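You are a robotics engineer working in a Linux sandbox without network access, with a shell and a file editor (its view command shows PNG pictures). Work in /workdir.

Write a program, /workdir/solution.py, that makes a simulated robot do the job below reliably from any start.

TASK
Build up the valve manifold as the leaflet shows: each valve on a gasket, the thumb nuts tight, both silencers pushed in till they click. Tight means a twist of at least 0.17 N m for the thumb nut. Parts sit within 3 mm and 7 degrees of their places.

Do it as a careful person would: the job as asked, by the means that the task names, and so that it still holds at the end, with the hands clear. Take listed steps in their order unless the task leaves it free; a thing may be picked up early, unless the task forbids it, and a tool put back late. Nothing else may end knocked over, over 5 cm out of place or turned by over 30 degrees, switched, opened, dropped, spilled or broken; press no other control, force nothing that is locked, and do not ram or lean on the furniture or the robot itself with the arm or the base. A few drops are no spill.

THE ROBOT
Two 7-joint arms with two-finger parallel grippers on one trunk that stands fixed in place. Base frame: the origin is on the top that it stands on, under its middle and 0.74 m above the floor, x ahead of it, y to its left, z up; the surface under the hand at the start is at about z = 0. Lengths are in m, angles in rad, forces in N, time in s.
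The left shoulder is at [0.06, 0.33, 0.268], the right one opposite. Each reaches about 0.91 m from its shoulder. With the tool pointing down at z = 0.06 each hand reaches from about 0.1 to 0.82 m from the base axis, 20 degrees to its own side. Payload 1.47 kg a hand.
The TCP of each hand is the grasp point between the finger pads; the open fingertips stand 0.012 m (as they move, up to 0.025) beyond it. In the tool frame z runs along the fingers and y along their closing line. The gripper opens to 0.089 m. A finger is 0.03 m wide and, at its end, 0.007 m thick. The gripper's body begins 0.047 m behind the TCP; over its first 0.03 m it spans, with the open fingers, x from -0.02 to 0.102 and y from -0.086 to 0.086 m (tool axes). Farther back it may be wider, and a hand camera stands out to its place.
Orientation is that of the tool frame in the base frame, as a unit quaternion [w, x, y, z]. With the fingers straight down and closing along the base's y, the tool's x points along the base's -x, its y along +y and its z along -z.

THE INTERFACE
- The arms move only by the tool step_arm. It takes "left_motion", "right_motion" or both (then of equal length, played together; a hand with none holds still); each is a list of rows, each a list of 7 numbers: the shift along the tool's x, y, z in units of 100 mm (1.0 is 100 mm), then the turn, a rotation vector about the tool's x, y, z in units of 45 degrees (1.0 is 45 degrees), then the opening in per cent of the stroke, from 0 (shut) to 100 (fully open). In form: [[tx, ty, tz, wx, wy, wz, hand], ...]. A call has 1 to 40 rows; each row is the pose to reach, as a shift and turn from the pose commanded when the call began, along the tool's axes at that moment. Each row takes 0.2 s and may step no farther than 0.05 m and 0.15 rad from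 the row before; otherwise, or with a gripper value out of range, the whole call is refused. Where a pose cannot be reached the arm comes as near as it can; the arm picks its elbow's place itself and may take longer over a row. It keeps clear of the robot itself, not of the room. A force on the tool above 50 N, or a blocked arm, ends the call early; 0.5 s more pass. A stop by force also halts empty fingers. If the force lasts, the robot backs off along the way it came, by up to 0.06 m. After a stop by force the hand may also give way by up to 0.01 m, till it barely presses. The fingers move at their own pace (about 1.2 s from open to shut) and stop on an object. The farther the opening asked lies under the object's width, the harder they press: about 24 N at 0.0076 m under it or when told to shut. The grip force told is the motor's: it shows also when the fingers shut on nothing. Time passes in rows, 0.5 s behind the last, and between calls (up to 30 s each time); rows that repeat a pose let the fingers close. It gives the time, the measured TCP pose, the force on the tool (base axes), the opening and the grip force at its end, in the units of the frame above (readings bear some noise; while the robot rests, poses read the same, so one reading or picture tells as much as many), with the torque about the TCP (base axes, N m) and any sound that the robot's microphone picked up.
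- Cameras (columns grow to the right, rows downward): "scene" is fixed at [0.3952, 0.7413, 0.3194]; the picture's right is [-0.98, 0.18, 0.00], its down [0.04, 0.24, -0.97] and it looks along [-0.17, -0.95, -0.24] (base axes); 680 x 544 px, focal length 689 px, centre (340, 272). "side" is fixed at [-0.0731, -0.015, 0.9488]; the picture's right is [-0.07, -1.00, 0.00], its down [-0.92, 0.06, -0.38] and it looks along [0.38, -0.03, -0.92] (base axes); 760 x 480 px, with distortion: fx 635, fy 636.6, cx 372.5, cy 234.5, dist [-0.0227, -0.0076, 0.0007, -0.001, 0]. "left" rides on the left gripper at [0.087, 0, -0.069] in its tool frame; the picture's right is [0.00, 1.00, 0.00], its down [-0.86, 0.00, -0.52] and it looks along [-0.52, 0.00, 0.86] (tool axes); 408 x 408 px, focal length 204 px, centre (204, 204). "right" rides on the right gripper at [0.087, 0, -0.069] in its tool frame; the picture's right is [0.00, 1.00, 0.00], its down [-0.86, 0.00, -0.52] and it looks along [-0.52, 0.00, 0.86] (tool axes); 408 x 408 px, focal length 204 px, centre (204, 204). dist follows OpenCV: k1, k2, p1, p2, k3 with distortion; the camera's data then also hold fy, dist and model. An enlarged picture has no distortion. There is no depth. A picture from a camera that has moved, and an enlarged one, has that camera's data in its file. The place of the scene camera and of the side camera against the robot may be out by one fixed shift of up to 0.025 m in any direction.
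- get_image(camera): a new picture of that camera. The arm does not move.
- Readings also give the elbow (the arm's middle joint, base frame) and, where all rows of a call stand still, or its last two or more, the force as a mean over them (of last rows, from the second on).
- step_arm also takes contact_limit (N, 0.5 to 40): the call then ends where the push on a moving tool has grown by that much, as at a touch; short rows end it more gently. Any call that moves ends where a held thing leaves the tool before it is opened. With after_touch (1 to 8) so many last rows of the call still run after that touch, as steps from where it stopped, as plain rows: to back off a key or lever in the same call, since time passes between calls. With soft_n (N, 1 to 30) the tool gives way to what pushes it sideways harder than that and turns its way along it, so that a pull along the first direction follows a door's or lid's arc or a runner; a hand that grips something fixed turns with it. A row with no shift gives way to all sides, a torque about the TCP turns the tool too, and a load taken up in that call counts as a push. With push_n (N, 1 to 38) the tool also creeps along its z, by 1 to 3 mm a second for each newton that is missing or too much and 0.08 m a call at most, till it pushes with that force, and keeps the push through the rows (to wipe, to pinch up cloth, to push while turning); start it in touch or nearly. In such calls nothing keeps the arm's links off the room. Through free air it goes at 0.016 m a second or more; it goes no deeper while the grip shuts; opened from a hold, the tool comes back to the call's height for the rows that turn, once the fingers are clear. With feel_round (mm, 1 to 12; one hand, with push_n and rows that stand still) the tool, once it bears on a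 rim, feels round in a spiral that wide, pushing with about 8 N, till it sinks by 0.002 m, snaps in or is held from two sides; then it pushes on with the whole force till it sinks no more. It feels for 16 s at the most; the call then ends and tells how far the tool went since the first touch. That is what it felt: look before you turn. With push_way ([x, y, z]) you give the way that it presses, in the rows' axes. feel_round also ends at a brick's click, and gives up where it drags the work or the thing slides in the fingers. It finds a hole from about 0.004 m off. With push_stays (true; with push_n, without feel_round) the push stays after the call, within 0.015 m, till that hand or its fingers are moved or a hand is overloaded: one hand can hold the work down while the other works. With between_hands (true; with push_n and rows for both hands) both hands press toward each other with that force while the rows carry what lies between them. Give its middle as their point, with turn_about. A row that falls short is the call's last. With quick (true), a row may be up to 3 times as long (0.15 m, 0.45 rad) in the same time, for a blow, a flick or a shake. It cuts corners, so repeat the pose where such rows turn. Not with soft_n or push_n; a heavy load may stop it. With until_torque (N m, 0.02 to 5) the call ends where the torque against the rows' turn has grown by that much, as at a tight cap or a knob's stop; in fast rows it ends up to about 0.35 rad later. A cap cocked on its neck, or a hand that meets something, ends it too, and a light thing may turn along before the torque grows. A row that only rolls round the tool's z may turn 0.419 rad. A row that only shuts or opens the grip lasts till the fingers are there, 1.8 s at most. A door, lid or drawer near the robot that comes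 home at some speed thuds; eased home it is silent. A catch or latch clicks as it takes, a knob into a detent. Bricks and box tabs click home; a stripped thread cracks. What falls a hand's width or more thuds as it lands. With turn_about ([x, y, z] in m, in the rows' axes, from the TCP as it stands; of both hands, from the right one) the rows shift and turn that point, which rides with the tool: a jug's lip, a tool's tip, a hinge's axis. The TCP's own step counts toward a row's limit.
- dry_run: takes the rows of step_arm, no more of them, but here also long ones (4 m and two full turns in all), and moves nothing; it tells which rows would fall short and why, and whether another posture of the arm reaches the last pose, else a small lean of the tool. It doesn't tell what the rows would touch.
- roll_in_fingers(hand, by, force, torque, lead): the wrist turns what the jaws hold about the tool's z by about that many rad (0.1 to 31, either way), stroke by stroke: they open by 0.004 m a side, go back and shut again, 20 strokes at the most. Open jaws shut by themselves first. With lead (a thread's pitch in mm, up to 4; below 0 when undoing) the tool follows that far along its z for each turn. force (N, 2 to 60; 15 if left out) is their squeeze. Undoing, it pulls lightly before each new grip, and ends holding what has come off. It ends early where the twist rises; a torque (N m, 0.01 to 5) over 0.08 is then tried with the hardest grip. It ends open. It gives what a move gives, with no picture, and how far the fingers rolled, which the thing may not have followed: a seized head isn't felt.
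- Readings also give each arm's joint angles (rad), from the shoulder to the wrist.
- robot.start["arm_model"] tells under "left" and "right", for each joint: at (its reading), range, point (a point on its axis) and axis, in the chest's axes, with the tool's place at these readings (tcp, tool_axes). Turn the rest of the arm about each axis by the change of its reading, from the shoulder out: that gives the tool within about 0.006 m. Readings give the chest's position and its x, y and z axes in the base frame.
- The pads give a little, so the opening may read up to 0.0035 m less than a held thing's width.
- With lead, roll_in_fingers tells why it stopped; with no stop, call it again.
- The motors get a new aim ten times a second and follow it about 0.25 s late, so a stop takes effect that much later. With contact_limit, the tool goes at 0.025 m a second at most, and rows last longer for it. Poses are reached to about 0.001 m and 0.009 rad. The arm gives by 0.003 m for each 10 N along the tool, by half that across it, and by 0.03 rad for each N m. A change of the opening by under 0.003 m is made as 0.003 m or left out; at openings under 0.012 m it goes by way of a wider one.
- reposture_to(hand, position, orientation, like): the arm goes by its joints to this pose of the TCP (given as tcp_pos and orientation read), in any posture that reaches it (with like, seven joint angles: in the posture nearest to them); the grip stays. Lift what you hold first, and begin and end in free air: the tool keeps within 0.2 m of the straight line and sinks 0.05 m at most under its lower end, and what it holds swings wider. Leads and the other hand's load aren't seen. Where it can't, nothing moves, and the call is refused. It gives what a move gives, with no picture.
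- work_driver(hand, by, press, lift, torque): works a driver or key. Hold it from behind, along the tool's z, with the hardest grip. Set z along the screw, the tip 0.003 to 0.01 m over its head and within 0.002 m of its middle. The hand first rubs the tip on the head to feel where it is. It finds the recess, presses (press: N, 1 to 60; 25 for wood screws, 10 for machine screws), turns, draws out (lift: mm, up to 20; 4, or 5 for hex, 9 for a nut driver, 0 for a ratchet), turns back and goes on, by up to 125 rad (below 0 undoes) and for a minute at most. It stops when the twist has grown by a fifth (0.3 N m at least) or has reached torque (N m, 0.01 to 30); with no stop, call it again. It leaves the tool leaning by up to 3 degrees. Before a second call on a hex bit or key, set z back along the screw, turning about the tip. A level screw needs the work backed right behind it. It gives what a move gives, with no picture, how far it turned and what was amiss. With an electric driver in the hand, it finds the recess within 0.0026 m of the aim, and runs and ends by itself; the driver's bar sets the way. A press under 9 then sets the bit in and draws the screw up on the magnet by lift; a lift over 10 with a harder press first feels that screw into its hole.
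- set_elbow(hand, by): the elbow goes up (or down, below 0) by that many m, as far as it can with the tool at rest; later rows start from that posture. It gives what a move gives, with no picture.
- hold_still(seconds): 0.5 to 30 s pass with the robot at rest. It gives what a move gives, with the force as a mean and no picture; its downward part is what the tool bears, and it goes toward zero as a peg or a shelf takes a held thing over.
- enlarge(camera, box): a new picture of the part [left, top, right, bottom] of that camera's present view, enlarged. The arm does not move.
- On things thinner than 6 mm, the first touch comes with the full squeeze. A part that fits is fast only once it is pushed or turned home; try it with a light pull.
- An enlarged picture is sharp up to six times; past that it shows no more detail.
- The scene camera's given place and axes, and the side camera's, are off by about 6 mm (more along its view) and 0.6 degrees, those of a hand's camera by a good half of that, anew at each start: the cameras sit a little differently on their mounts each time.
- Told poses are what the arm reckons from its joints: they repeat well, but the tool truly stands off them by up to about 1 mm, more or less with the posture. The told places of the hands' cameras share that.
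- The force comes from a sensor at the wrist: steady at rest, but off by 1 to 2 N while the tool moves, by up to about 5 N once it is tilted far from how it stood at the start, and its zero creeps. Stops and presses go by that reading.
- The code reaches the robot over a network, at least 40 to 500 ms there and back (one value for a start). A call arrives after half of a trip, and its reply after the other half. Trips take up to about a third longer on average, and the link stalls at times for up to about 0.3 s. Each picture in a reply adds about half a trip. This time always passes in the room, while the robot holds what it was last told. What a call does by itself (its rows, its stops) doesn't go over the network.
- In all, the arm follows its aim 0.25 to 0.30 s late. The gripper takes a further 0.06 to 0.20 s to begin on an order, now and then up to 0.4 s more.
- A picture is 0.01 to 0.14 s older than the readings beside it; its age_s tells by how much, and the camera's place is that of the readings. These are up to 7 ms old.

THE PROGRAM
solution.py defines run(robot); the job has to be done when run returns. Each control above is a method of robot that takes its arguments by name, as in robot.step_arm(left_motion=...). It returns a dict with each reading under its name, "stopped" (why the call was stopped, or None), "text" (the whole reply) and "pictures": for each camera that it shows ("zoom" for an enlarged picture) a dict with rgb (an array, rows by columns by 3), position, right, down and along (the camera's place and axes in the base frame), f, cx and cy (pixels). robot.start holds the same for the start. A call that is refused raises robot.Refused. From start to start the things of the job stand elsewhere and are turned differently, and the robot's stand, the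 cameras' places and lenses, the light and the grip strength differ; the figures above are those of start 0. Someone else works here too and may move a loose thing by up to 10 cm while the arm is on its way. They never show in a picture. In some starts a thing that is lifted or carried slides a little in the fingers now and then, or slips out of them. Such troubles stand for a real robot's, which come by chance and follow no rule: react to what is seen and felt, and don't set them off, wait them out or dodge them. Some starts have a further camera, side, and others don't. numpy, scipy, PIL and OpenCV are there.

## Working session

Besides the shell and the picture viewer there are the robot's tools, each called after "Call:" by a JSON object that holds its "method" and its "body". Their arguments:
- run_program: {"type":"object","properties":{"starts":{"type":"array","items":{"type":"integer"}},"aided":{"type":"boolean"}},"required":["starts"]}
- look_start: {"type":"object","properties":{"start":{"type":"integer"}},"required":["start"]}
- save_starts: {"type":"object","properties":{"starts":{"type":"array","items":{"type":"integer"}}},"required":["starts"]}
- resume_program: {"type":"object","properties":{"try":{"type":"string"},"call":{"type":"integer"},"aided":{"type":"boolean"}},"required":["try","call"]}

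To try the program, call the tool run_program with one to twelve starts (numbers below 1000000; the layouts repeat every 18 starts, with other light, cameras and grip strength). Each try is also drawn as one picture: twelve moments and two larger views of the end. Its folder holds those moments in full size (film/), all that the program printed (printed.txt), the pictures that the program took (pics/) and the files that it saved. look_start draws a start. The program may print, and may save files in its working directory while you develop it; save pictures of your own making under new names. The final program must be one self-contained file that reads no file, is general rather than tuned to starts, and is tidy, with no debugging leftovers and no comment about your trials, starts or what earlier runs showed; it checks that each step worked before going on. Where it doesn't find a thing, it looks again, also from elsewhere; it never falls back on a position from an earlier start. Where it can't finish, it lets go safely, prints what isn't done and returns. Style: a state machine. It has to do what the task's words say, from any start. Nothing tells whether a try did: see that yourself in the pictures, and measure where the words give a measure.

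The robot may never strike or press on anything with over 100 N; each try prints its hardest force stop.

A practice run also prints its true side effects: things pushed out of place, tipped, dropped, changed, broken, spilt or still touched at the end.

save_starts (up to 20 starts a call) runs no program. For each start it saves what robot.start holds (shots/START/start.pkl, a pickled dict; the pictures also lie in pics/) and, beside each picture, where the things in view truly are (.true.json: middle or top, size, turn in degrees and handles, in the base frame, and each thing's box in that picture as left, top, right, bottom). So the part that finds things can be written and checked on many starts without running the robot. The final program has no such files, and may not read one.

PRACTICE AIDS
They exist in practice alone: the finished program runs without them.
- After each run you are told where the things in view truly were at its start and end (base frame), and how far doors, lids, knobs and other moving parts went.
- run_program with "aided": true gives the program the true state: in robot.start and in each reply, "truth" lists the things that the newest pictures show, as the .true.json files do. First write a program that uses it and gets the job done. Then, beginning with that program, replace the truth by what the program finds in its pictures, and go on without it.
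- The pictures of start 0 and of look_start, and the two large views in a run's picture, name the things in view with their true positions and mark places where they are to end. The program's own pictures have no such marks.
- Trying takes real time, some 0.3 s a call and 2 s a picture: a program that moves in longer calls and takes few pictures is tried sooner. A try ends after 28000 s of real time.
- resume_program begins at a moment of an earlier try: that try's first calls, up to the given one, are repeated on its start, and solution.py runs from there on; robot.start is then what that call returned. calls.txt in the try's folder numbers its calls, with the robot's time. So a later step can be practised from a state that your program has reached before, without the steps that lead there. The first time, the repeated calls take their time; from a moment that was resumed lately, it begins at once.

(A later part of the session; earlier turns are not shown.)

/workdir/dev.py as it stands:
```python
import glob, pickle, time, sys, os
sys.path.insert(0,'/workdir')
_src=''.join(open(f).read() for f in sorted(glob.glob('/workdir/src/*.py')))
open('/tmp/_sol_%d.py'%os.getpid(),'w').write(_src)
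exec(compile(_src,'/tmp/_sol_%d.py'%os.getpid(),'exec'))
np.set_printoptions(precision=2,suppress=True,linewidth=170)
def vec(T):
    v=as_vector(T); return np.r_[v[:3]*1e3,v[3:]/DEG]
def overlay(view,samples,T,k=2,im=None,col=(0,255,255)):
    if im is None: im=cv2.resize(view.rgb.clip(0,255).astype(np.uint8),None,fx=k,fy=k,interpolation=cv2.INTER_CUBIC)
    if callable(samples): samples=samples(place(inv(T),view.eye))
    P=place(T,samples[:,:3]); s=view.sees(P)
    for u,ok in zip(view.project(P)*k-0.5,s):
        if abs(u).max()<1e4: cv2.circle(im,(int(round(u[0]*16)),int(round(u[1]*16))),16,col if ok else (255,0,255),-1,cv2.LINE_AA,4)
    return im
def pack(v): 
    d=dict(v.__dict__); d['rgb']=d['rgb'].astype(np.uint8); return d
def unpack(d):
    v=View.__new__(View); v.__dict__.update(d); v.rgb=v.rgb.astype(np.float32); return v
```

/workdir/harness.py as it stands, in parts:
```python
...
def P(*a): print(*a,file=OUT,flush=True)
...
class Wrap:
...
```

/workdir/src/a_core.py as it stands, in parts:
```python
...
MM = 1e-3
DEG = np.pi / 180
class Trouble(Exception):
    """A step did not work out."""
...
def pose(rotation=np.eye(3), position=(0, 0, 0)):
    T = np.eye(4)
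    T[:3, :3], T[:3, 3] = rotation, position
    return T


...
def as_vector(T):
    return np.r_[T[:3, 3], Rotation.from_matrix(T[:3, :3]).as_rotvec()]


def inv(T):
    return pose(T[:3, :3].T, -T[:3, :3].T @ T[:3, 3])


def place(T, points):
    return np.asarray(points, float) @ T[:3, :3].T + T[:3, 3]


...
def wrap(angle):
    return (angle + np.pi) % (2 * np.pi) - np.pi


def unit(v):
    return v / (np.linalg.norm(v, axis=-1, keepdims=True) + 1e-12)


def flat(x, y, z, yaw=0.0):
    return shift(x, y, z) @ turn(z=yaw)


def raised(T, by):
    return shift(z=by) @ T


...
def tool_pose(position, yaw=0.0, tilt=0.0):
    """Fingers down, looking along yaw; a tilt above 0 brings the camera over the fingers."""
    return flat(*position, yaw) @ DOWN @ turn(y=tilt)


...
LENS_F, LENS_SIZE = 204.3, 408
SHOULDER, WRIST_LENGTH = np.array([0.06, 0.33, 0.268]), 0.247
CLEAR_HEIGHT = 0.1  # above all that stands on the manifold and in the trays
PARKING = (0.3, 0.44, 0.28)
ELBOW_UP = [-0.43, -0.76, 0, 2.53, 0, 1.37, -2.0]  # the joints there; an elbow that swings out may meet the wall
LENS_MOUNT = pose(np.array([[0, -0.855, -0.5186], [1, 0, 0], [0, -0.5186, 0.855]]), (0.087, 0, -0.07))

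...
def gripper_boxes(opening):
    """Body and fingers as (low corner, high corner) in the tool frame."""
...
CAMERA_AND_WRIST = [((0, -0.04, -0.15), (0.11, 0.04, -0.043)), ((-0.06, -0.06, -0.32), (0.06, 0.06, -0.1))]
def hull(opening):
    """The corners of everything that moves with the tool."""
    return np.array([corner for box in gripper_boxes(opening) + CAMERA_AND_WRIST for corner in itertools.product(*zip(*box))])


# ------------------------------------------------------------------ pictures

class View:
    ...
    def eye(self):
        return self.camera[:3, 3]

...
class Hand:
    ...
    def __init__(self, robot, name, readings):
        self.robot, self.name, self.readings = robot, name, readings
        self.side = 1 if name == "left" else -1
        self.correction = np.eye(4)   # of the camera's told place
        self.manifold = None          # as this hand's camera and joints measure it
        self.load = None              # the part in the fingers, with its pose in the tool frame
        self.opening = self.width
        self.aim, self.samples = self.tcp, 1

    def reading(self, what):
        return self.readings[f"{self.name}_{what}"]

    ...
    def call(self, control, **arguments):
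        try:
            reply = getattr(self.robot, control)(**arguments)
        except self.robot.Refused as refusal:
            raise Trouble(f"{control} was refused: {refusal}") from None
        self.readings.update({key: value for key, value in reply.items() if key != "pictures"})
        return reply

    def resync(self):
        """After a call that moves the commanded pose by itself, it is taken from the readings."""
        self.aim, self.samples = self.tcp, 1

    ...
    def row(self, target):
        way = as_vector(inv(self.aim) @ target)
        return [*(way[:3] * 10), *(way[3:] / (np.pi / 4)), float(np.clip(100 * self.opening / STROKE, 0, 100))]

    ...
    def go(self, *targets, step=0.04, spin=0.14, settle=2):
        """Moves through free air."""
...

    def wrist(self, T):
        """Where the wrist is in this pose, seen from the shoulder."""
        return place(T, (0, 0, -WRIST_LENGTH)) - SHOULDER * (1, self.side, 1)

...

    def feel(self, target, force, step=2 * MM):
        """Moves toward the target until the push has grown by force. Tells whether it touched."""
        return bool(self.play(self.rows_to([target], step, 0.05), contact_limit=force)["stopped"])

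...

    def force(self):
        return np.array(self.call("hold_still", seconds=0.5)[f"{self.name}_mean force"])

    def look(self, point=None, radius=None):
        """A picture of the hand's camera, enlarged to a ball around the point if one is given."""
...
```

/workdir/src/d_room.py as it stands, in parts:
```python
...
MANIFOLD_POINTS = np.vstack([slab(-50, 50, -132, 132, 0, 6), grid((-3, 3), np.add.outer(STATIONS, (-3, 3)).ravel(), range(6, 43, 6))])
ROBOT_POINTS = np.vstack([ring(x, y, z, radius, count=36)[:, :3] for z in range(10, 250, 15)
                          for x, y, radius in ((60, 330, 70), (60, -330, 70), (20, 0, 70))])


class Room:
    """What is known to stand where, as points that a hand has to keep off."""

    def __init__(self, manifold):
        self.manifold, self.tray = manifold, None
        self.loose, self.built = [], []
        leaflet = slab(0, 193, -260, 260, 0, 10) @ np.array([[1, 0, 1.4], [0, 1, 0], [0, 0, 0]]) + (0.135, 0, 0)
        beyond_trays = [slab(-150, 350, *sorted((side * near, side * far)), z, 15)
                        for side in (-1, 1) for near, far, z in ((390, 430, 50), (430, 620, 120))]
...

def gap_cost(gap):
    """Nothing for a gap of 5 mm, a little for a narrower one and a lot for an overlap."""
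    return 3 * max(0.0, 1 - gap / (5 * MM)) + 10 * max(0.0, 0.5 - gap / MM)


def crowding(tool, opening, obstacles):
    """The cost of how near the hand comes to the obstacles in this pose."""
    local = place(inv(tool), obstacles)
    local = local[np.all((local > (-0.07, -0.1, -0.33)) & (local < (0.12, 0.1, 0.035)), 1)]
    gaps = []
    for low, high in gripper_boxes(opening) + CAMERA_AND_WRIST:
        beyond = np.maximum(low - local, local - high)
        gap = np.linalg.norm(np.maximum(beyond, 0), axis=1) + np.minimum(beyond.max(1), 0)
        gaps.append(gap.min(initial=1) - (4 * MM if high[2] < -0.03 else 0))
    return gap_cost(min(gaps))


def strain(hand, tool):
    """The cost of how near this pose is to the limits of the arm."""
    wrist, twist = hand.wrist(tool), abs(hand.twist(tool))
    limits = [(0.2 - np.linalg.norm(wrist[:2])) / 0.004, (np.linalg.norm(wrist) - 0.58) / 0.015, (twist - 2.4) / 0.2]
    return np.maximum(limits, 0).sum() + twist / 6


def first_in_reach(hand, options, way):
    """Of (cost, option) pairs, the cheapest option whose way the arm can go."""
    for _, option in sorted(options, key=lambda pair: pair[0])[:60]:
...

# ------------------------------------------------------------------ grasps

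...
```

Call:
{"method": "run_program", "body": {"starts": [19], "aided": true}}

```text
start 19: the program ran to its end; ended at 11 s after 2 calls; force stops 0; side effects: none; picture: runs/022_start19/film.png
truly, at the start (base frame, m): valve gasket middle [0.266, 0.178, 0.019], turned -90.0 degrees; solenoid valve middle [0.366, 0.07, 0.019], turned -90.0 degrees; valve gasket middle [0.267, 0.124, 0.019], turned -90.0 degrees; solenoid valve middle [0.365, 0.178, 0.019], turned -90.0 degrees; valve gasket middle [0.267, 0.07, 0.019], turned -90.0 degrees; solenoid valve middle [0.366, 0.124, 0.019], turned -90.0 degrees; thumb nut middle [0.264, -0.347, 0.013], turned 93.0 degrees; thumb nut middle [0.277, -0.392, 0.013], turned 51.0 degrees; thumb nut middle [0.269, -0.455, 0.013], turned 93.0 degrees; silencer middle [0.319, -0.351, 0.013], turned -148.0 degrees; silencer middle [0.338, -0.428, 0.033], turned 93.0 degrees; leaflet middle [0.538, -0.14, 0.133], turned -90.0 degrees; blue t-shirt middle [0.302, -0.669, 0.04], its own corners (two of the hem, then the upper outer ends) [[0.347, -0.728, 0.006], [0.299, -0.692, 0.005], [0.309, -0.57, 0.005], [0.385, -0.708, 0.005]], the middle of its top edge [0.295, -0.644, 0.061], 17% lying open; shirt basket middle [0.3, -0.665, 0.025], turned -90.0 degrees; grey valve tray middle [0.322, 0.124, 0.009], turned -90.0 degrees; valve manifold middle [0.303, -0.14, 0.038], turned -90.0 degrees
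truly, at the end (base frame, m): valve gasket middle [0.266, 0.178, 0.019], turned -90.0 degrees; solenoid valve middle [0.366, 0.07, 0.019], turned -90.0 degrees; valve gasket middle [0.267, 0.124, 0.019], turned -90.0 degrees; solenoid valve middle [0.365, 0.178, 0.019], turned -90.0 degrees; valve gasket middle [0.267, 0.07, 0.019], turned -90.0 degrees; solenoid valve middle [0.366, 0.124, 0.019], turned -90.0 degrees; thumb nut middle [0.264, -0.347, 0.013], turned 93.0 degrees; thumb nut middle [0.277, -0.392, 0.013], turned 51.0 degrees; thumb nut middle [0.269, -0.455, 0.013], turned 93.0 degrees; silencer middle [0.319, -0.351, 0.013], turned -148.0 degrees; silencer middle [0.338, -0.428, 0.033], turned 93.0 degrees; valve manifold middle [0.303, -0.14, 0.038], turned -90.0 degrees; leaflet middle [0.538, -0.14, 0.133], turned -90.0 degrees; grey valve tray middle [0.322, 0.124, 0.009], turned -90.0 degrees; yellow parts tray middle [0.302, -0.4, 0.011], turned -87.0 degrees
[-1.16 -0.27 -0.05  2.11 -0.01  1.3   1.93] [-0.43 -0.73  0.    2.73 -0.    1.13 -2.  ] [-0.415, -0.726, -0.01, 2.735, -0.01, 1.133, -1.988] 5.2 time_s: 5.2
left_tcp_pos: [0.4631, 0.0, 0.3011]
left_orientation: [0.001, 0.0, 1.0, 0.0]
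left_wrist_force: [0.0, 0.0, 0.0]
left_ft_torque: [0.0, 0.01, 0.0]
left_grip_width: 0.0889
left_grasp_force: 0.2
left_joint angles: [0.457, 0.147, 0.25, 1.658, -0.038, 1.34, -2.428]
left_elbow: [0.138, 0.2771, 0
[[0.2, -0.71, 0.3], [0.24, -0.66, 0.29], [0.26, -0.62, 0.27], [0.29, -0.57, 0.26], [0.3, -0.53, 0.24], [0.3, -0.48, 0.22], [0.3, -0.44, 0.2]]
[-0.41 -0.73 -0.01  2.73 -0.01  1.13 -1.99] [ 0.76 -0.44  0.    2.55 -0.    1.03  2.16] [0.724, -0.436, 0.037, 2.545, 0.019, 1.037, 2.143] 5.499999999999999 time_s: 10.7
left_tcp_pos: [0.4631, 0.0, 0.3011]
left_orientation: [0.001, 0.0, 1.0, 0.0]
left_wrist_force: [0.0, 0.0, -0.1]
left_ft_torque: [0.01, 0.0, 0.0]
left_grip_width: 0.0889
left_grasp_force: 0.0
left_joint angles: [0.457, 0.147, 0.25, 1.658, -0.038, 1.34, -2.428]
left_elbow: [0.138, 0.2771,
[[0.3, -0.44, 0.2], [0.33, -0.39, 0.2], [0.35, -0.34, 0.2], [0.35, -0.28, 0.2], [0.35, -0.22, 0.2], [0.33, -0.16, 0.2], [0.3, -0.1, 0.2]]
```

```bash
cd /workdir; ls runs/022_start19 runs/022_start19/film; cat runs/022_start19/calls.txt
```

```text
runs/022_start19:
calls.txt
film
film.png
pics
printed.txt
solution.py

runs/022_start19/film:
00_0s.png
01_0s.png
02_5s.png
03_5s.png
04_5s.png
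05_5s.png
06_11s.png
07_11s.png
08_11s.png
09_11s.png
10_11s.png
11_11s.png
1 5.2 s reposture_to
2 10.7 s reposture_to
```

View /workdir/runs/022_start19/film.png

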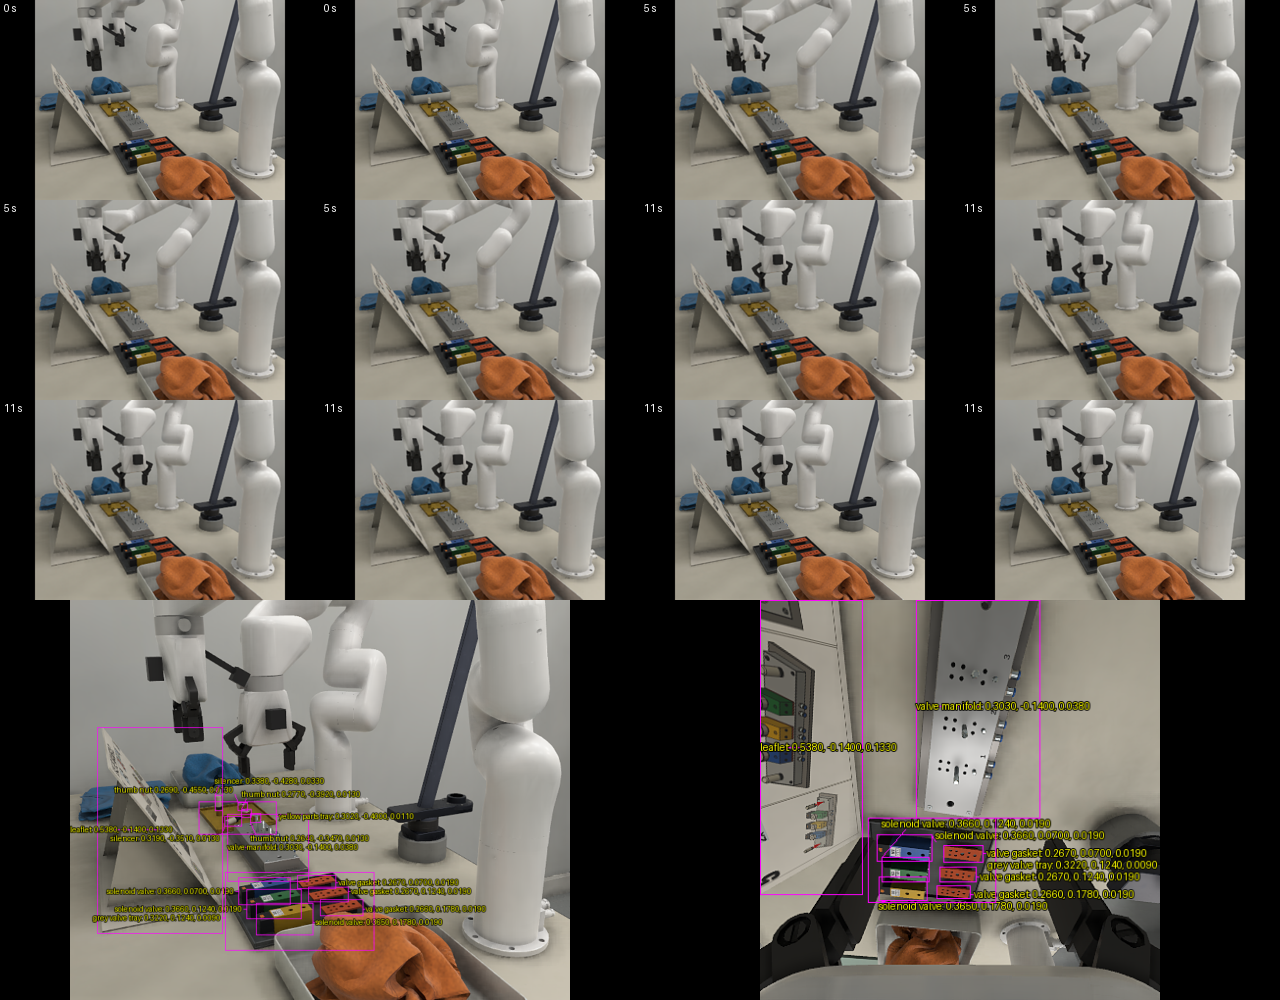

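```bash
cd /workdir; cp -r src src_v1; python3 - <<'E'
import re
s=open('src/a_core.py').read()
s=s.replace('''SHOULDER, WRIST_LENGTH = np.array([0.06, 0.33, 0.268]), 0.247
CLEAR_HEIGHT = 0.1  # above all that stands on the manifold and in the trays
PARKING = (0.3, 0.44, 0.28)
ELBOW_UP = [-0.43, -0.76, 0, 2.53, 0, 1.37, -2.0]  # the joints there; an elbow that swings out may meet the wall
''','''CLEAR_HEIGHT = 0.1  # above all that stands on the manifold and in the trays
ELBOW_ROOM = 0.45   # farther out to its side, an elbow may meet the wall
PARKING = (0.3, 0.44, 0.28)
''')
s=s.replace('''# ------------------------------------------------------------------ pictures
''','''def clearance(tool, opening, obstacles):
    """How near the hand comes to the obstacles (points) in this pose; all but the fingers count as 4 mm thicker."""
    local = place(inv(tool), obstacles)
    local = local[np.all((local > (-0.08, -0.11, -0.34)) & (local < (0.13, 0.11, 0.045)), 1)]
    gaps = []
    for low, high in gripper_boxes(opening) + CAMERA_AND_WRIST:
        beyond = np.maximum(low - local, local - high)
        gap = np.linalg.norm(np.maximum(beyond, 0), axis=1) + np.minimum(beyond.max(1), 0)
        gaps.append(gap.min(initial=1) - (4 * MM if high[2] < -0.03 else 0))
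    return min(gaps)


# ------------------------------------------------------------------ the arm

class Arm:
    """The joints of one arm. Along straight lines its elbow wanders, so long moves go to a posture worked out here."""

    def __init__(self, model, chest, side):
        self.chest, self.side, self.zero = chest, side, np.array(model["at"])
        self.points, self.axes = np.array(model["point"]), unit(np.array(model["axis"]))
        self.low, self.high = np.array(model["range"]).T
        self.tool = pose(np.array(model["tool_axes"]).T, model["tcp"])

    def forward(self, joints):
        """The tool's pose, and a point and the axis of each joint."""
        T, points, axes = self.chest, [], []
        turns = Rotation.from_rotvec(self.axes * (joints - self.zero)[:, None]).as_matrix()
        for point, axis, rotation in zip(self.points, self.axes, turns):
            points.append(place(T, point))
            axes.append(T[:3, :3] @ axis)
            T = T @ pose(rotation, point - rotation @ point)
        return T @ self.tool, np.array(points), np.array(axes)

    def solve(self, target, joints):
        """From these joints on, those that reach the pose with the third one kept as it is; or None."""
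        ease = np.array([1, 1, 0, 1, 1, 1, 3])
        for _ in range(30):
            T, points, axes = self.forward(joints)
            error = np.r_[target[:3, 3] - T[:3, 3], 0.25 * as_vector(target @ inv(T))[3:]]
            if np.linalg.norm(error) < 0.5 * MM:
                return joints
            slopes = np.c_[np.cross(axes, T[:3, 3] - points), 0.25 * axes] * ease[:, None]
            joints = joints + ease * (slopes @ np.linalg.solve(slopes.T @ slopes + (1e-5 + 0.5 * error @ error) * np.eye(6), error))
        return None

    def elbow_out(self, joints):
        return self.side * self.forward(joints)[1][3, 1]

    def strain(self, joints):
        """The cost of how near this posture is to the limits of the arm."""
        if joints is None:
            return np.inf
        margins = np.r_[np.minimum(joints - self.low, self.high - joints), joints[3] - 0.4, 3 * (ELBOW_ROOM - self.elbow_out(joints))]
        return np.inf if margins.min() < 0.03 else 30 * np.sum(np.maximum(0.3 - margins, 0) ** 2) + abs(joints[6]) / 6

    def posture(self, first, then):
        """The easiest posture in the first pose from which the arm can go straight on to the other, as (strain, joints)."""
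        x, y, _ = first[:3, 3] - place(self.chest, self.points[0])
        best = np.inf, None
        for swivel in (0, 0.5, -0.5, 1, -1, 1.5, -1.5):
            if abs(swivel) >= best[0]:
                break
            joints = self.solve(first, np.array([-self.side * np.arctan2(y, x) - swivel, -0.2, swivel, 2.3, 0, 1.2, 0]))
            if joints is not None:
                joints[6] = wrap(joints[6])
                strain = abs(swivel) + max(self.strain(joints), self.strain(self.solve(then, joints)))
                best = min(best, (strain, joints), key=lambda pair: pair[0])
        return best


# ------------------------------------------------------------------ pictures
''')
s=s.replace('''        self.correction = np.eye(4)   # of the camera's told place
''','''        chest = pose(np.transpose(readings["chest axes"]), readings["chest position"])
        self.arm = Arm(readings["arm_model"][name], chest, self.side)
        self.tall_things = ROBOT_POINTS
        self.out_of_reach = []        # poses that the arm turned out not to reach
        self.correction = np.eye(4)   # of the camera's told place
''')
a=s.index('    def wrist(self, T):'); b=s.index('    def feel(self, target')
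s=s[:a]+'''    def lowest(self, T):
        return place(T, np.vstack([hull(self.opening)] + ([self.load.points] if self.load else [])))[:, 2].min()

    def lifted(self, T, more=0.0):
        """The pose, raised until the hand and its load are clear of all parts."""
        return raised(T, max(0.0, CLEAR_HEIGHT + more - self.lowest(T)))

    def strain(self, target):
        """The cost of travelling to the target; endless if the arm doesn't reach it."""
        if any(alike(target, T) for T in self.out_of_reach):
            return np.inf
        return self.arm.posture(self.lifted(target), target)[0]

    def swings_clear(self, start, end):
        """Whether the way through the joints from one posture to the other keeps hand and elbow off the room."""
        for joints in np.linspace(start, end, 15)[1:-1]:
            T = self.arm.forward(joints)[0]
            if (self.lowest(T) < CLEAR_HEIGHT - 10 * MM or clearance(T, self.opening, self.tall_things) < 0
                    or self.arm.elbow_out(joints) > max(ELBOW_ROOM + 0.02, self.arm.elbow_out(start))):
                return False
        return True

    def swing(self, target, joints):
        qx, qy, qz, qw = Rotation.from_matrix(target[:3, :3]).as_quat()
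        reply = self.call("reposture_to", hand=self.name, position=list(target[:3, 3]), orientation=[qw, qx, qy, qz], like=list(joints))
        self.resync()
        if reply["stopped"]:
            raise Trouble(f"the {self.name} hand was stopped: {reply['stopped']}")

    def travel(self, target, settle=2):
        """Goes up, across above all parts, and down to the target."""
        for more in np.arange(0, 0.2, 0.025):
            start, end = self.lifted(self.aim, more), self.lifted(target, more)
            first, last = self.arm.solve(start, self.joints), self.arm.posture(end, target)[1]
            if first is not None and last is not None and self.swings_clear(first, last):
                self.go(start, settle=0)
                self.swing(end, last)
                return self.go(target, settle=settle)
        self.out_of_reach.append(target)
        raise Trouble(f"the {self.name} arm finds no way to its pose")

    def park(self):
        x, y, z = PARKING
        self.travel(tool_pose((x, self.side * y, z), self.side * np.pi / 2), settle=0)

'''+s[b:]
s=s.replace('''def raised(T, by):''','''def alike(A, B):
    way = as_vector(inv(A) @ B)
    return np.linalg.norm(way[:3]) < 8 * MM and np.linalg.norm(way[3:]) < 0.4


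def raised(T, by):''')
s=s.replace('''    def force(self):
        return np.array(self.call("hold_still", seconds=0.5)[f"{self.name}_mean force"])

''','')
open('src/a_core.py','w').write(s)

s=open('src/d_room.py').read()
s=s.replace("for z in range(10, 250, 15)","for z in range(10, 340, 15)")
a=s.index('def gap_cost'); b=s.index('# ------------------------------------------------------------------ grasps')
s=s[:a]+'''def crowding(tool, opening, obstacles):
    """Nothing for a gap of 5 mm between hand and obstacles, a little for a narrower one and a lot for an overlap."""
    gap = clearance(tool, opening, obstacles) / MM
    return 3 * max(0.0, 1 - gap / 5) + 10 * max(0.0, 0.5 - gap)


def easiest(options, strain):
    """Of (cost, option) pairs, the option with the least sum of cost and strain."""
    least, best = MOST_COST, None
    for cost, option in sorted(options, key=lambda pair: pair[0]):
        if cost >= least:
            break
        total = cost + strain(option)
        if total < least:
            least, best = total, option
    if best is None:
        raise Trouble("the arm reaches none of the poses that would do")
    return best


'''+s[b:]
s=s.replace('''class Room:''','''MOST_COST = 60


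class Room:''').replace("0, 70))])\n\n\nMOST_COST","0, 70))])\nMOST_COST")
open('src/d_room.py','w').write(s)
E
cat > solution.py <<'E'
exec(open('/workdir/harness.py').read())
def run(robot):
    w=Wrap(robot); job=Job(w); h=job.right
    rng=np.random.default_rng(int(abs(robot.start['right_tcp_pos'][1])*1e4))
    for hh in job.hands: hh.park()
    room=Room(flat(0.3,-0.14,0.0335)); 
    fixed=room.fixed
    h.tall_things=fixed
    R=[]
    n=0
    while n<60:
        pos=(rng.uniform(0.15,0.34),rng.uniform(-0.45,0.1),0.085)
        tilt=rng.choice([0,0,-24,24,35,55,55])*DEG; yaw=rng.uniform(-np.pi,np.pi)
        T=tool_pose(pos,yaw,tilt); h.opening=0.03
        T=raised(T,0.09-h.lowest(T))
        low=raised(T,-0.085)
        st,q=h.arm.posture(h.lifted(low),low)
        if not np.isfinite(st) or clearance(low,0.03,ROBOT_POINTS)<0 or clearance(T,0.03,fixed)<0.005: continue
        n+=1; q0=h.joints; t=w.t
        try:
            h.travel(h.lifted(low)); 
            r=h.call('dry_run',right_motion=[h.row(low)])
            txt=r['text'] if 'fall short' in r['text'] else 'ok'
        except Trouble as e: txt='TROUBLE '+str(e)
        P(np.round(pos[:2],2),round(yaw/DEG),round(tilt/DEG),'st',round(st,1),q,'dq',np.abs(h.joints-q).max().round(2),'el',np.round(h.reading('elbow'),2),round(w.t-t,1),txt[:170])
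E
cat layouts.txt | head -20
```

```text
--- 0
   grey valve tray [0.323, 0.222, 0.009] [0.185, 0.21, 0.017] -90.0 
   leaflet [0.538, -0.04, 0.133] [0.42, 0.193, 0.265] -90.0 
   silencer [0.331, -0.275, 0.033] [0.016, 0.016, 0.051] 91.0 
   silencer [0.332, -0.335, 0.033] [0.016, 0.016, 0.051] 91.0 
   solenoid valve [0.367, 0.168, 0.019] [0.026, 0.086, 0.028] -90.0 
   solenoid valve [0.367, 0.222, 0.019] [0.026, 0.086, 0.028] -90.0 
   solenoid valve [0.367, 0.276, 0.019] [0.026, 0.086, 0.028] -90.0 
   thumb nut [0.261, -0.252, 0.013] [0.024, 0.024, 0.016] 91.0 
   thumb nut [0.263, -0.36, 0.013] [0.024, 0.024, 0.016] 91.0 
   thumb nut [0.287, -0.29, 0.013] [0.024, 0.024, 0.016] -3.0 
   valve gasket [0.268, 0.168, 0.019] [0.026, 0.064, 0.003] -90.0 
   valve gasket [0.268, 0.222, 0.019] [0.026, 0.064, 0.003] -90.0 
   valve gasket [0.268, 0.276, 0.019] [0.026, 0.064, 0.003] -90.0 
   valve manifold [0.303, -0.04, 0.038] [0.264, 0.1, 0.075] -90.0 
   yellow parts tray [0.297, -0.306, 0.011] [0.185, 0.15, 0.022] -89.0 
--- 1
   blue t-shirt [0.302, -0.669, 0.04] None None {'corners': [[0.226, -0.573, 0.006], [0.305, -0.783, 0.012], [0.391, -0.722, 0.009], [0.313, -0.55, 0.012]], 'top_z': 0.118, 'own_corners': [[0.346, -0.728, 0.006], [0.298, -0.692, 0.005], [0.309, -0.57, 0.005], [0.385, -0.708, 0.005]], 'lies_open': 0.17, 'neck': [0.295, -0.644, 0.061]}
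   grey valve tray [0.322, 0.124, 0.009] [0.185, 0.21, 0.017] -90.0 
   leaflet [0.538, -0.14, 0.133] [0.42, 0.193, 0.265] -90.0 
```

Call:
{"method": "run_program", "body": {"starts": [19,29], "aided": true}}

```text
start 19: the program ran to its end; ended at 347 s after 230 calls; force stops 0; side effects: none; picture: runs/023_start19/film.png
truly, at the start (base frame, m): valve gasket middle [0.266, 0.178, 0.019], turned -90.0 degrees; solenoid valve middle [0.366, 0.07, 0.019], turned -90.0 degrees; valve gasket middle [0.267, 0.124, 0.019], turned -90.0 degrees; solenoid valve middle [0.365, 0.178, 0.019], turned -90.0 degrees; valve gasket middle [0.267, 0.07, 0.019], turned -90.0 degrees; solenoid valve middle [0.366, 0.124, 0.019], turned -90.0 degrees; thumb nut middle [0.264, -0.347, 0.013], turned 93.0 degrees; thumb nut middle [0.277, -0.392, 0.013], turned 51.0 degrees; thumb nut middle [0.269, -0.455, 0.013], turned 93.0 degrees; silencer middle [0.319, -0.351, 0.013], turned -148.0 degrees; silencer middle [0.338, -0.428, 0.033], turned 93.0 degrees; leaflet middle [0.538, -0.14, 0.133], turned -90.0 degrees; blue t-shirt middle [0.302, -0.669, 0.04], its own corners (two of the hem, then the upper outer ends) [[0.347, -0.728, 0.006], [0.299, -0.692, 0.005], [0.309, -0.57, 0.005], [0.385, -0.708, 0.005]], the middle of its top edge [0.295, -0.644, 0.061], 17% lying open; shirt basket middle [0.3, -0.665, 0.025], turned -90.0 degrees; grey valve tray middle [0.322, 0.124, 0.009], turned -90.0 degrees; valve manifold middle [0.303, -0.14, 0.038], turned -90.0 degrees
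truly, at the end (base frame, m): valve gasket middle [0.266, 0.178, 0.019], turned -90.0 degrees; solenoid valve middle [0.366, 0.07, 0.019], turned -90.0 degrees; valve gasket middle [0.267, 0.124, 0.019], turned -90.0 degrees; solenoid valve middle [0.365, 0.178, 0.019], turned -90.0 degrees; valve gasket middle [0.267, 0.07, 0.019], turned -90.0 degrees; solenoid valve middle [0.366, 0.124, 0.019], turned -90.0 degrees; thumb nut middle [0.264, -0.347, 0.013], turned 93.0 degrees; thumb nut middle [0.277, -0.392, 0.013], turned 51.0 degrees; thumb nut middle [0.269, -0.455, 0.013], turned 93.0 degrees; silencer middle [0.319, -0.351, 0.013], turned -148.0 degrees; silencer middle [0.338, -0.428, 0.033], turned 93.0 degrees; grey valve tray middle [0.322, 0.124, 0.009], turned -90.0 degrees; valve manifold middle [0.303, -0.14, 0.038], turned -90.0 degrees; orange t-shirt middle [0.302, 0.391, 0.04], its own corners (two of the hem, then the upper outer ends) [[0.346, 0.332, 0.006], [0.298, 0.368, 0.005], [0.308, 0.49, 0.005], [0.385, 0.352, 0.005]], the middle of its top edge [0.295, 0.416, 0.061], 17% lying open; shirt basket middle [0.3, 0.395, 0.025], turned -90.0 degrees; leaflet middle [0.538, -0.14, 0.133], turned -90.0 degrees

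start 29: the program ran to its end; ended at 447 s after 242 calls; force stops 0; side effects: none; picture: runs/023_start29/film.png
truly, at the start (base frame, m): valve gasket middle [0.268, 0.176, 0.019], turned -90.0 degrees; solenoid valve middle [0.367, 0.068, 0.019], turned -90.0 degrees; valve gasket middle [0.268, 0.122, 0.019], turned -90.0 degrees; solenoid valve middle [0.367, 0.176, 0.019], turned -90.0 degrees; valve gasket middle [0.268, 0.068, 0.019], turned -90.0 degrees; solenoid valve middle [0.36, 0.111, 0.019], turned 88.0 degrees; thumb nut middle [0.268, -0.348, 0.013], turned 90.0 degrees; thumb nut middle [0.268, -0.402, 0.013], turned 90.0 degrees; thumb nut middle [0.268, -0.456, 0.013], turned 90.0 degrees; silencer middle [0.302, -0.355, 0.013], turned -167.0 degrees; silencer middle [0.344, -0.411, 0.013], turned -50.0 degrees; leaflet middle [0.538, -0.14, 0.133], turned -90.0 degrees; blue t-shirt middle [0.302, -0.669, 0.04], its own corners (two of the hem, then the upper outer ends) [[0.346, -0.728, 0.006], [0.298, -0.692, 0.005], [0.309, -0.57, 0.005], [0.385, -0.708, 0.005]], the middle of its top edge [0.295, -0.644, 0.061], 17% lying open; shirt basket middle [0.3, -0.665, 0.025], turned -90.0 degrees; valve manifold middle [0.303, -0.14, 0.038], turned -90.0 degrees; grey valve tray middle [0.323, 0.122, 0.009], turned -90.0 degrees
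truly, at the end (base frame, m): valve gasket middle [0.268, 0.176, 0.019], turned -90.0 degrees; solenoid valve middle [0.367, 0.068, 0.019], turned -90.0 degrees; valve gasket middle [0.268, 0.122, 0.019], turned -90.0 degrees; solenoid valve middle [0.367, 0.176, 0.019], turned -90.0 degrees; valve gasket middle [0.268, 0.068, 0.019], turned -90.0 degrees; solenoid valve middle [0.36, 0.111, 0.019], turned 88.0 degrees; thumb nut middle [0.268, -0.348, 0.013], turned 90.0 degrees; thumb nut middle [0.268, -0.402, 0.013], turned 90.0 degrees; thumb nut middle [0.268, -0.456, 0.013], turned 90.0 degrees; silencer middle [0.302, -0.355, 0.013], turned -167.0 degrees; silencer middle [0.344, -0.411, 0.013], turned -50.0 degrees; yellow parts tray middle [0.303, -0.402, 0.011], turned -90.0 degrees; valve manifold middle [0.303, -0.14, 0.038], turned -90.0 degrees; orange t-shirt middle [0.302, 0.391, 0.04], its own corners (two of the hem, then the upper outer ends) [[0.346, 0.332, 0.006], [0.298, 0.368, 0.005], [0.309, 0.49, 0.005], [0.385, 0.352, 0.005]], the middle of its top edge [0.295, 0.416, 0.061], 17% lying open; shirt basket middle [0.3, 0.395, 0.025], turned -90.0 degrees; blue t-shirt middle [0.302, -0.669, 0.04], its own corners (two of the hem, then the upper outer ends) [[0.346, -0.728, 0.006], [0.298, -0.692, 0.005], [0.309, -0.57, 0.005], [0.385, -0.708, 0.005]], the middle of its top edge [0.295, -0.644, 0.061], 17% lying open
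```

```bash
cd /workdir; cat runs/023_start19/o.txt runs/023_start29/o.txt | grep -v "^   #" | awk '{ if ($NF=="ok" && $0 ~ /dq 0\.0[0-9]* /) n++; else print } END {print n, "fine"}' | cut -c1-300; grep -h " ok" runs/023_start19/o.txt | head -12
```

```text
[ 0.31 -0.43] -77 55 st 2.4 [ 0.52  0.98 -1.5   2.23  0.87  2.11  2.87] dq 5.7 el [ 0.13 -0.4   0.55] 8.1 ok
[ 0.31 -0.23] 91 55 st 1.0 [ 1.38  0.08 -0.5   2.44 -0.53  1.46  2.72] dq 0.61 el [ 0.11 -0.27  0.56] 8.9 ok
[ 0.32 -0.08] -169 24 st 0.4 [ 0.83 -0.39  0.    2.84 -0.64  0.41  1.19] dq 0.62 el [-0.04 -0.33  0.55] 7.1 ok
[0.24 0.01] -120 55 st 1.9 [ 1.18  0.11  0.    3.11  0.13 -1.04  0.01] dq 2.54 el [ 0.11 -0.2   0.53] 0.0 TROUBLE the right arm finds no way to its pose
[ 0.29 -0.23] 25 55 st 1.8 [ 1.37  0.45 -1.    2.17  0.2   1.71  2.85] dq 2.82 el [ 0.08 -0.05  0.37] 8.6 ok
[ 0.25 -0.41] 167 0 st 3.1 [-1.41 -1.56  1.    2.96  1.01  1.66 -1.02] dq 1.03 el [-0.13 -0.25  0.48] 6.3 ok
[ 0.23 -0.44] 147 -24 st 0.0 [-0.58 -0.43  0.    2.73 -0.    1.26 -0.01] dq 2.75 el [ 0.25 -0.11  0.32] 0.0 TROUBLE the right arm finds no way to its pose
[ 0.24 -0.22] -149 0 st 2.7 [-0.46 -1.47  1.    2.94  0.99  1.58 -0.83] dq 0.57 el [-0.16 -0.33  0.47] 4.3 ok
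[ 0.26 -0.32] 11 55 st 2.8 [ 1.1   0.19 -1.    2.38  0.03  1.61  2.97] dq 3.23 el [ 0.07 -0.31  0.56] 0.0 TROUBLE the right arm finds no way to its pose
[0.28 0.04] -3 0 st 0.3 [ 1.02  0.01  0.    2.35  0.    0.78 -2.06] dq 0.25 el [ 0.09 -0.28  0.56] 4.2 ok
   REFUSED reposture_to it found no way there; nothing moved
[ 0.32 -0.26] 36 -24 st 2.8 [-0.73 -1.53  1.    3.09  1.4   1.45  1.81] dq 3.8 el [ 0.02 -0.39  0.56] 1.0 TROUBLE reposture_to was refused: it found no way there; nothing moved
[ 0.31 -0.11] 129 55 st 0.5 [ 1.24  0.11  0.    2.41 -0.79  1.36  2.61] dq 0.15 el [ 0.09 -0.25  0.55] 8.2 ok
[ 0.17 -0.16] 138 -24 st 2.0 [ 0.06 -0.94  0.5   2.99  0.78  1.36  0.76] dq 0.78 el [-0.14 -0.11  0.29] 4.6 ok
   REFUSED reposture_to it found no way there; nothing moved
[ 0.26 -0.22] 134 24 st 2.7 [ 0.45 -0.9   0.5   3.05 -0.04  0.94  1.6 ] dq 1.17 el [ 0.08 -0.3   0.56] 1.1 TROUBLE reposture_to was refused: it found no way there; nothing moved
[0.28 0.09] 50 0 st 1.2 [ 0.6   0.16  0.5   2.18 -0.11  0.82 -2.84] dq 0.46 el [ 0.1  -0.25  0.55] 4.8 ok
[ 0.21 -0.04] -155 -24 st 0.1 [ 0.96 -0.04  0.    2.38  0.22  1.18  0.41] dq 0.14 el [ 0.08 -0.3   0.56] 5.2 ok
[ 0.18 -0.12] 14 55 st 1.1 [ 0.19  0.15  0.5   2.36  0.31  1.55 -2.83] dq 0.47 el [ 0.13 -0.27  0.55] 6.7 ok
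[0.31 0.08] -15 -24 st 0.2 [ 1.16  0.14  0.    2.22 -0.59  0.81 -1.29] dq 0.14 el [ 0.1  -0.25  0.55] 4.3 ok
[ 0.28 -0.24] 153 0 st 1.3 [ 0.38 -0.72  0.    2.96  0.    0.9   0.85] dq 0.52 el [-0.12 -0.29  0.5 ] 7.7 ok
   REFUSED reposture_to it found no way there; nothing moved
[ 0.32 -0.35] -140 35 st 2.4 [-0.92 -0.95  0.5   3.09  1.17  1.12 -1.95] dq 4.0 el [ 0.06 -0.35  0.56] 1.6 TROUBLE reposture_to was refused: it found no way there; nothing moved
[0.29 0.06] -116 35 st 0.7 [ 1.26  0.03 -0.5   2.49 -1.75 -0.22  1.47] dq 3.27 el [ 0.08 -0.29  0.56] 8.2 ok
[ 0.28 -0.06] -126 -24 st 0.0 [ 0.9   0.08  0.    2.23 -0.02  1.26 -0.04] dq 0.1 el [ 0.11 -0.27  0.56] 7.0 ok
[ 0.22 -0.3 ] 57 55 st 2.4 [ 1.13 -0.09 -0.5   2.6  -0.32  1.56  2.97] dq 0.55 el [ 0.08 -0.31  0.56] 9.7 ok
[ 0.32 -0.03] -122 35 st 0.5 [ 1.06 -0.2   0.    2.73  1.56 -0.02 -1.53] dq 0.36 el [ 0.04 -0.32  0.57] 9.1 ok
[ 0.34 -0.27] 44 35 st 1.4 [ 0.89  0.   -0.5   2.35 -0.22  1.37  2.87] dq 0.67 el [ 0.11 -0.31  0.56] 8.8 ok
[ 0.34 -0.22] 70 35 st 0.6 [ 0.63 -0.02  0.    2.39 -0.34  1.31  2.73] dq 0.28 el [ 0.1  -0.3   0.56] 4.7 ok
[ 0.28 -0.22] -165 0 st 1.1 [ 0.47 -0.7   0.    2.95  0.    0.89  0.2 ] dq 0.5 el [-0.11 -0.31  0.51] 7.4 ok
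[ 0.21 -0.35] -67 55 st 3.3 [-0.74 -0.17  0.    2.71  0.35  1.53 -2.9 ] dq 0.55 el [ 0.04 -0.35  0.56] 7.3 ok
[0.24 0.09] 154 0 st 0.3 [1.17 0.11 0.   2.23 0.   0.8  1.63] dq 0.13 el [ 0.09 -0.26  0.55] 7.7 ok
[ 0.17 -0.02] -70 35 st 1.1 [ 0.58 -0.57  0.5   2.92  1.28  0.75 -1.87] dq 0.28 el [-0.1  -0.34  0.52] 9.2 ok
   REFUSED reposture_to it found no way there; nothing moved
[ 0.3  -0.19] 65 -24 st 1.9 [-0.68 -1.45  1.    3.    1.41  1.58  1.44] dq 3.35 el [-0.1  -0.34  0.52] 1.7 TROUBLE reposture_to was refused: it found no way there; nothing moved
[ 0.27 -0.41] 71 55 st 1.3 [ 0.85 -0.22 -0.5   2.74 -0.77  1.44  2.75] dq 0.53 el [ 0.05 -0.33  0.57] 6.1 ok
[ 0.29 -0.13] -4 55 st 1.0 [-0.06  0.34  0.5   2.12  0.29  1.58 -2.72] dq 0.51 el [ 0.19 -0.27  0.53] 10.6 ok
[ 0.27 -0.24] 24 0 st 2.4 [-0.6  -1.29  1.    2.9   0.96  1.43  2.33] dq 0.53 el [-0.13 -0.29  0.5 ] 9.2 ok
[ 0.21 -0.23] 4 55 st 2.6 [-0.19  0.03  0.5   2.48  0.19  1.58 -2.99] dq 0.48 el [ 0.12 -0.31  0.56] 8.7 ok
     dry: l short: row 1 (row 1: the arm would meet the robot's body; short by 0.033 m and 0.0 rad; another posture of the arm reaches the l
[ 0.26 -0.21] 14 0 st 2.3 [ 0.56 -0.76  0.    2.98  0.    0.92 -2.83] dq 5.51 el [-0.17 -0.18  0.38] 10.6 right hand would fall short: row 1 (row 1: the arm would meet the robot's body; short by 0.033 m and 0.0 rad; another posture of the arm reaches the last pose)
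[ 0.28 -0.41] -16 55 st 1.9 [ 0.64  0.38 -1.    2.23  0.14  1.67  2.87] dq 2.79 el [ 0.25 -0.14  0.39] 10.6 ok
[ 0.26 -0.02] 24 55 st 0.9 [ 0.36  0.58  0.5   1.77  0.13  1.73 -2.69] dq 0.43 el [ 0.2 -0.2  0.5] 8.9 ok
[ 0.25 -0.13] 118 55 st 0.9 [ 1.31  0.09  0.    2.42 -0.6   1.46  2.72] dq 0.43 el [ 0.09 -0.26  0.56] 10.4 ok
81 fine
[ 0.33 -0.45] 25 -24 st 0.6 [-0.58 -0.61  0.    2.97  0.61  0.65  1.66] dq 0.02 el [-0.04 -0.26  0.54] 7.9 ok
[ 0.31 -0.43] -77 55 st 2.4 [ 0.52  0.98 -1.5   2.23  0.87  2.11  2.87] dq 5.7 el [ 0.13 -0.4   0.55] 8.1 ok
[ 0.19 -0.01] 50 35 st 1.5 [ 0.16  0.34  1.    2.11 -0.1   1.44 -2.76] dq 0.03 el [ 0.17 -0.26  0.54] 4.3 ok
[ 0.29 -0.1 ] 4 0 st 0.4 [ 0.79 -0.32  0.    2.69  0.    0.77 -2.43] dq 0.01 el [ 0.03 -0.36  0.56] 4.1 ok
[ 0.31 -0.23] 91 55 st 1.0 [ 1.38  0.08 -0.5   2.44 -0.53  1.46  2.72] dq 0.61 el [ 0.11 -0.27  0.56] 8.9 ok
[ 0.33 -0.31] -76 55 st 1.4 [-0.5   0.    0.    2.53  0.66  1.42 -2.7 ] dq 0.08 el [ 0.11 -0.36  0.56] 9.4 ok
[ 0.32 -0.08] -169 24 st 0.4 [ 0.83 -0.39  0.    2.84 -0.64  0.41  1.19] dq 0.62 el [-0.04 -0.33  0.55] 7.1 ok
[ 0.31 -0.18] 105 -24 st 0.2 [ 0.26 -0.46  0.    2.82  0.56  0.87  1.18] dq 0.01 el [-0.02 -0.35  0.55] 3.7 ok
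[ 0.25 -0.13] 62 0 st 1.1 [ 0.33 -0.59  0.5   2.84  0.36  0.87  2.58] dq 0.02 el [-0.07 -0.34  0.54] 4.6 ok
[ 0.33 -0.03] 129 55 st 0.4 [ 1.25  0.32  0.    2.11 -0.77  1.42  2.55] dq 0.02 el [ 0.11 -0.2   0.53] 4.3 ok
[ 0.31 -0.45] -56 0 st 0.6 [-0.43 -0.52  0.    2.84  0.    0.82 -2.59] dq 0.01 el [-0.03 -0.29  0.55] 9.0 ok
[ 0.29 -0.37] 107 35 st 1.8 [ 0.31 -0.78  0.    3.05 -0.74  1.02  2.04] dq 0.01 el [-0.1  -0.38  0.51] 8.2 ok
```

```bash
cd /workdir; cat > solution.py <<'E'
exec(open('/workdir/harness.py').read())
def run(robot):
    w=Wrap(robot); job=Job(w); h=job.right
    rng=np.random.default_rng(int(abs(robot.start['right_tcp_pos'][1])*1e4))
    for hh in job.hands: hh.park()
    room=Room(flat(0.3,-0.14,0.0335)); 
    fixed=room.fixed
    h.tall_things=fixed
    R=[]
    n=0
    _swing=h.swing
    def swing(T,q):
        q0=h.joints; t=w.t
        try: _swing(T,q); out=h.joints
        except Trouble: out=None; raise
        finally: R.append((T,q0,q,out,w.t-t))
    h.swing=swing
    _go=h.go
    def go(T,**k):
        if T is low:
            r=h.call('dry_run',right_motion=[h.row(low)])
            if 'fall short' in r['text']: P('DESCENT',vec(low),h.joints,r['text'][:200])
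        else: _go(T,**k)
    h.go=go
    while n<130:
        pos=(rng.uniform(0.15,0.34),rng.uniform(-0.45,0.1),0.085)
        tilt=rng.choice([0,0,-24,24,35,55,55])*DEG; yaw=rng.uniform(-np.pi,np.pi)
        T=tool_pose(pos,yaw,tilt); h.opening=0.03
        T=raised(T,0.09-h.lowest(T))
        low=raised(T,-0.085)
        st,q=h.arm.posture(h.lifted(low),low)
        if not np.isfinite(st) or clearance(low,0.03,ROBOT_POINTS)<0 or clearance(T,0.03,fixed)<0.005: continue
        n+=1
        try: h.travel(low)
        except Trouble as e: P('TROUBLE',np.round(pos,2),round(yaw/DEG),round(tilt/DEG),q,h.joints,e)
    pickle.dump(R,open('R.pkl','wb'))
E
cat > t_rep.py <<'E'
from dev import *
d=pickle.load(open('/workdir/shots/0/start.pkl','rb'))
a=Arm(d['arm_model']['right'],pose(np.array(d['chest axes']).T,d['chest position']),-1)
n=0;N=0
for f in sys.argv[1:]:
  for T,q0,q,out,t in pickle.load(open(f+'/R.pkl','rb')):
    N+=1
    if out is None or np.abs(out-q).max()>0.1:
        n+=1; print(T[:3,3],'from',q0,'want',q,'got',out,None if out is None else a.forward(out)[1][3],round(t-np.abs((q if out is None else out)-q0).max()/0.8,1))
print(n,N)
E
```

```text
(no output)
```

Call:
{"method": "run_program", "body": {"starts": [19], "aided": true}}

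```text
start 19: the program ran to its end; ended at 596 s after 379 calls; force stops 0; side effects: none; picture: runs/024_start19/film.png
truly, at the start (base frame, m): valve gasket middle [0.266, 0.178, 0.019], turned -90.0 degrees; solenoid valve middle [0.366, 0.07, 0.019], turned -90.0 degrees; valve gasket middle [0.267, 0.124, 0.019], turned -90.0 degrees; solenoid valve middle [0.365, 0.178, 0.019], turned -90.0 degrees; valve gasket middle [0.267, 0.07, 0.019], turned -90.0 degrees; solenoid valve middle [0.366, 0.124, 0.019], turned -90.0 degrees; thumb nut middle [0.264, -0.347, 0.013], turned 93.0 degrees; thumb nut middle [0.277, -0.392, 0.013], turned 51.0 degrees; thumb nut middle [0.269, -0.455, 0.013], turned 93.0 degrees; silencer middle [0.319, -0.351, 0.013], turned -148.0 degrees; silencer middle [0.338, -0.428, 0.033], turned 93.0 degrees; leaflet middle [0.538, -0.14, 0.133], turned -90.0 degrees; blue t-shirt middle [0.302, -0.669, 0.04], its own corners (two of the hem, then the upper outer ends) [[0.347, -0.728, 0.006], [0.299, -0.692, 0.005], [0.309, -0.57, 0.005], [0.385, -0.708, 0.005]], the middle of its top edge [0.295, -0.644, 0.061], 17% lying open; shirt basket middle [0.3, -0.665, 0.025], turned -90.0 degrees; grey valve tray middle [0.322, 0.124, 0.009], turned -90.0 degrees; valve manifold middle [0.303, -0.14, 0.038], turned -90.0 degrees
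truly, at the end (base frame, m): valve gasket middle [0.266, 0.178, 0.019], turned -90.0 degrees; solenoid valve middle [0.366, 0.07, 0.019], turned -90.0 degrees; valve gasket middle [0.267, 0.124, 0.019], turned -90.0 degrees; solenoid valve middle [0.365, 0.178, 0.019], turned -90.0 degrees; valve gasket middle [0.267, 0.07, 0.019], turned -90.0 degrees; solenoid valve middle [0.366, 0.124, 0.019], turned -90.0 degrees; thumb nut middle [0.264, -0.347, 0.013], turned 93.0 degrees; thumb nut middle [0.277, -0.392, 0.013], turned 51.0 degrees; thumb nut middle [0.269, -0.455, 0.013], turned 93.0 degrees; silencer middle [0.319, -0.351, 0.013], turned -148.0 degrees; silencer middle [0.338, -0.428, 0.033], turned 93.0 degrees; valve manifold middle [0.303, -0.14, 0.038], turned -90.0 degrees; leaflet middle [0.538, -0.14, 0.133], turned -90.0 degrees; orange t-shirt middle [0.302, 0.391, 0.04], its own corners (two of the hem, then the upper outer ends) [[0.346, 0.332, 0.006], [0.298, 0.368, 0.005], [0.308, 0.49, 0.005], [0.385, 0.352, 0.005]], the middle of its top edge [0.295, 0.416, 0.061], 17% lying open; shirt basket middle [0.3, 0.395, 0.025], turned -90.0 degrees; grey valve tray middle [0.322, 0.124, 0.009], turned -90.0 degrees
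```

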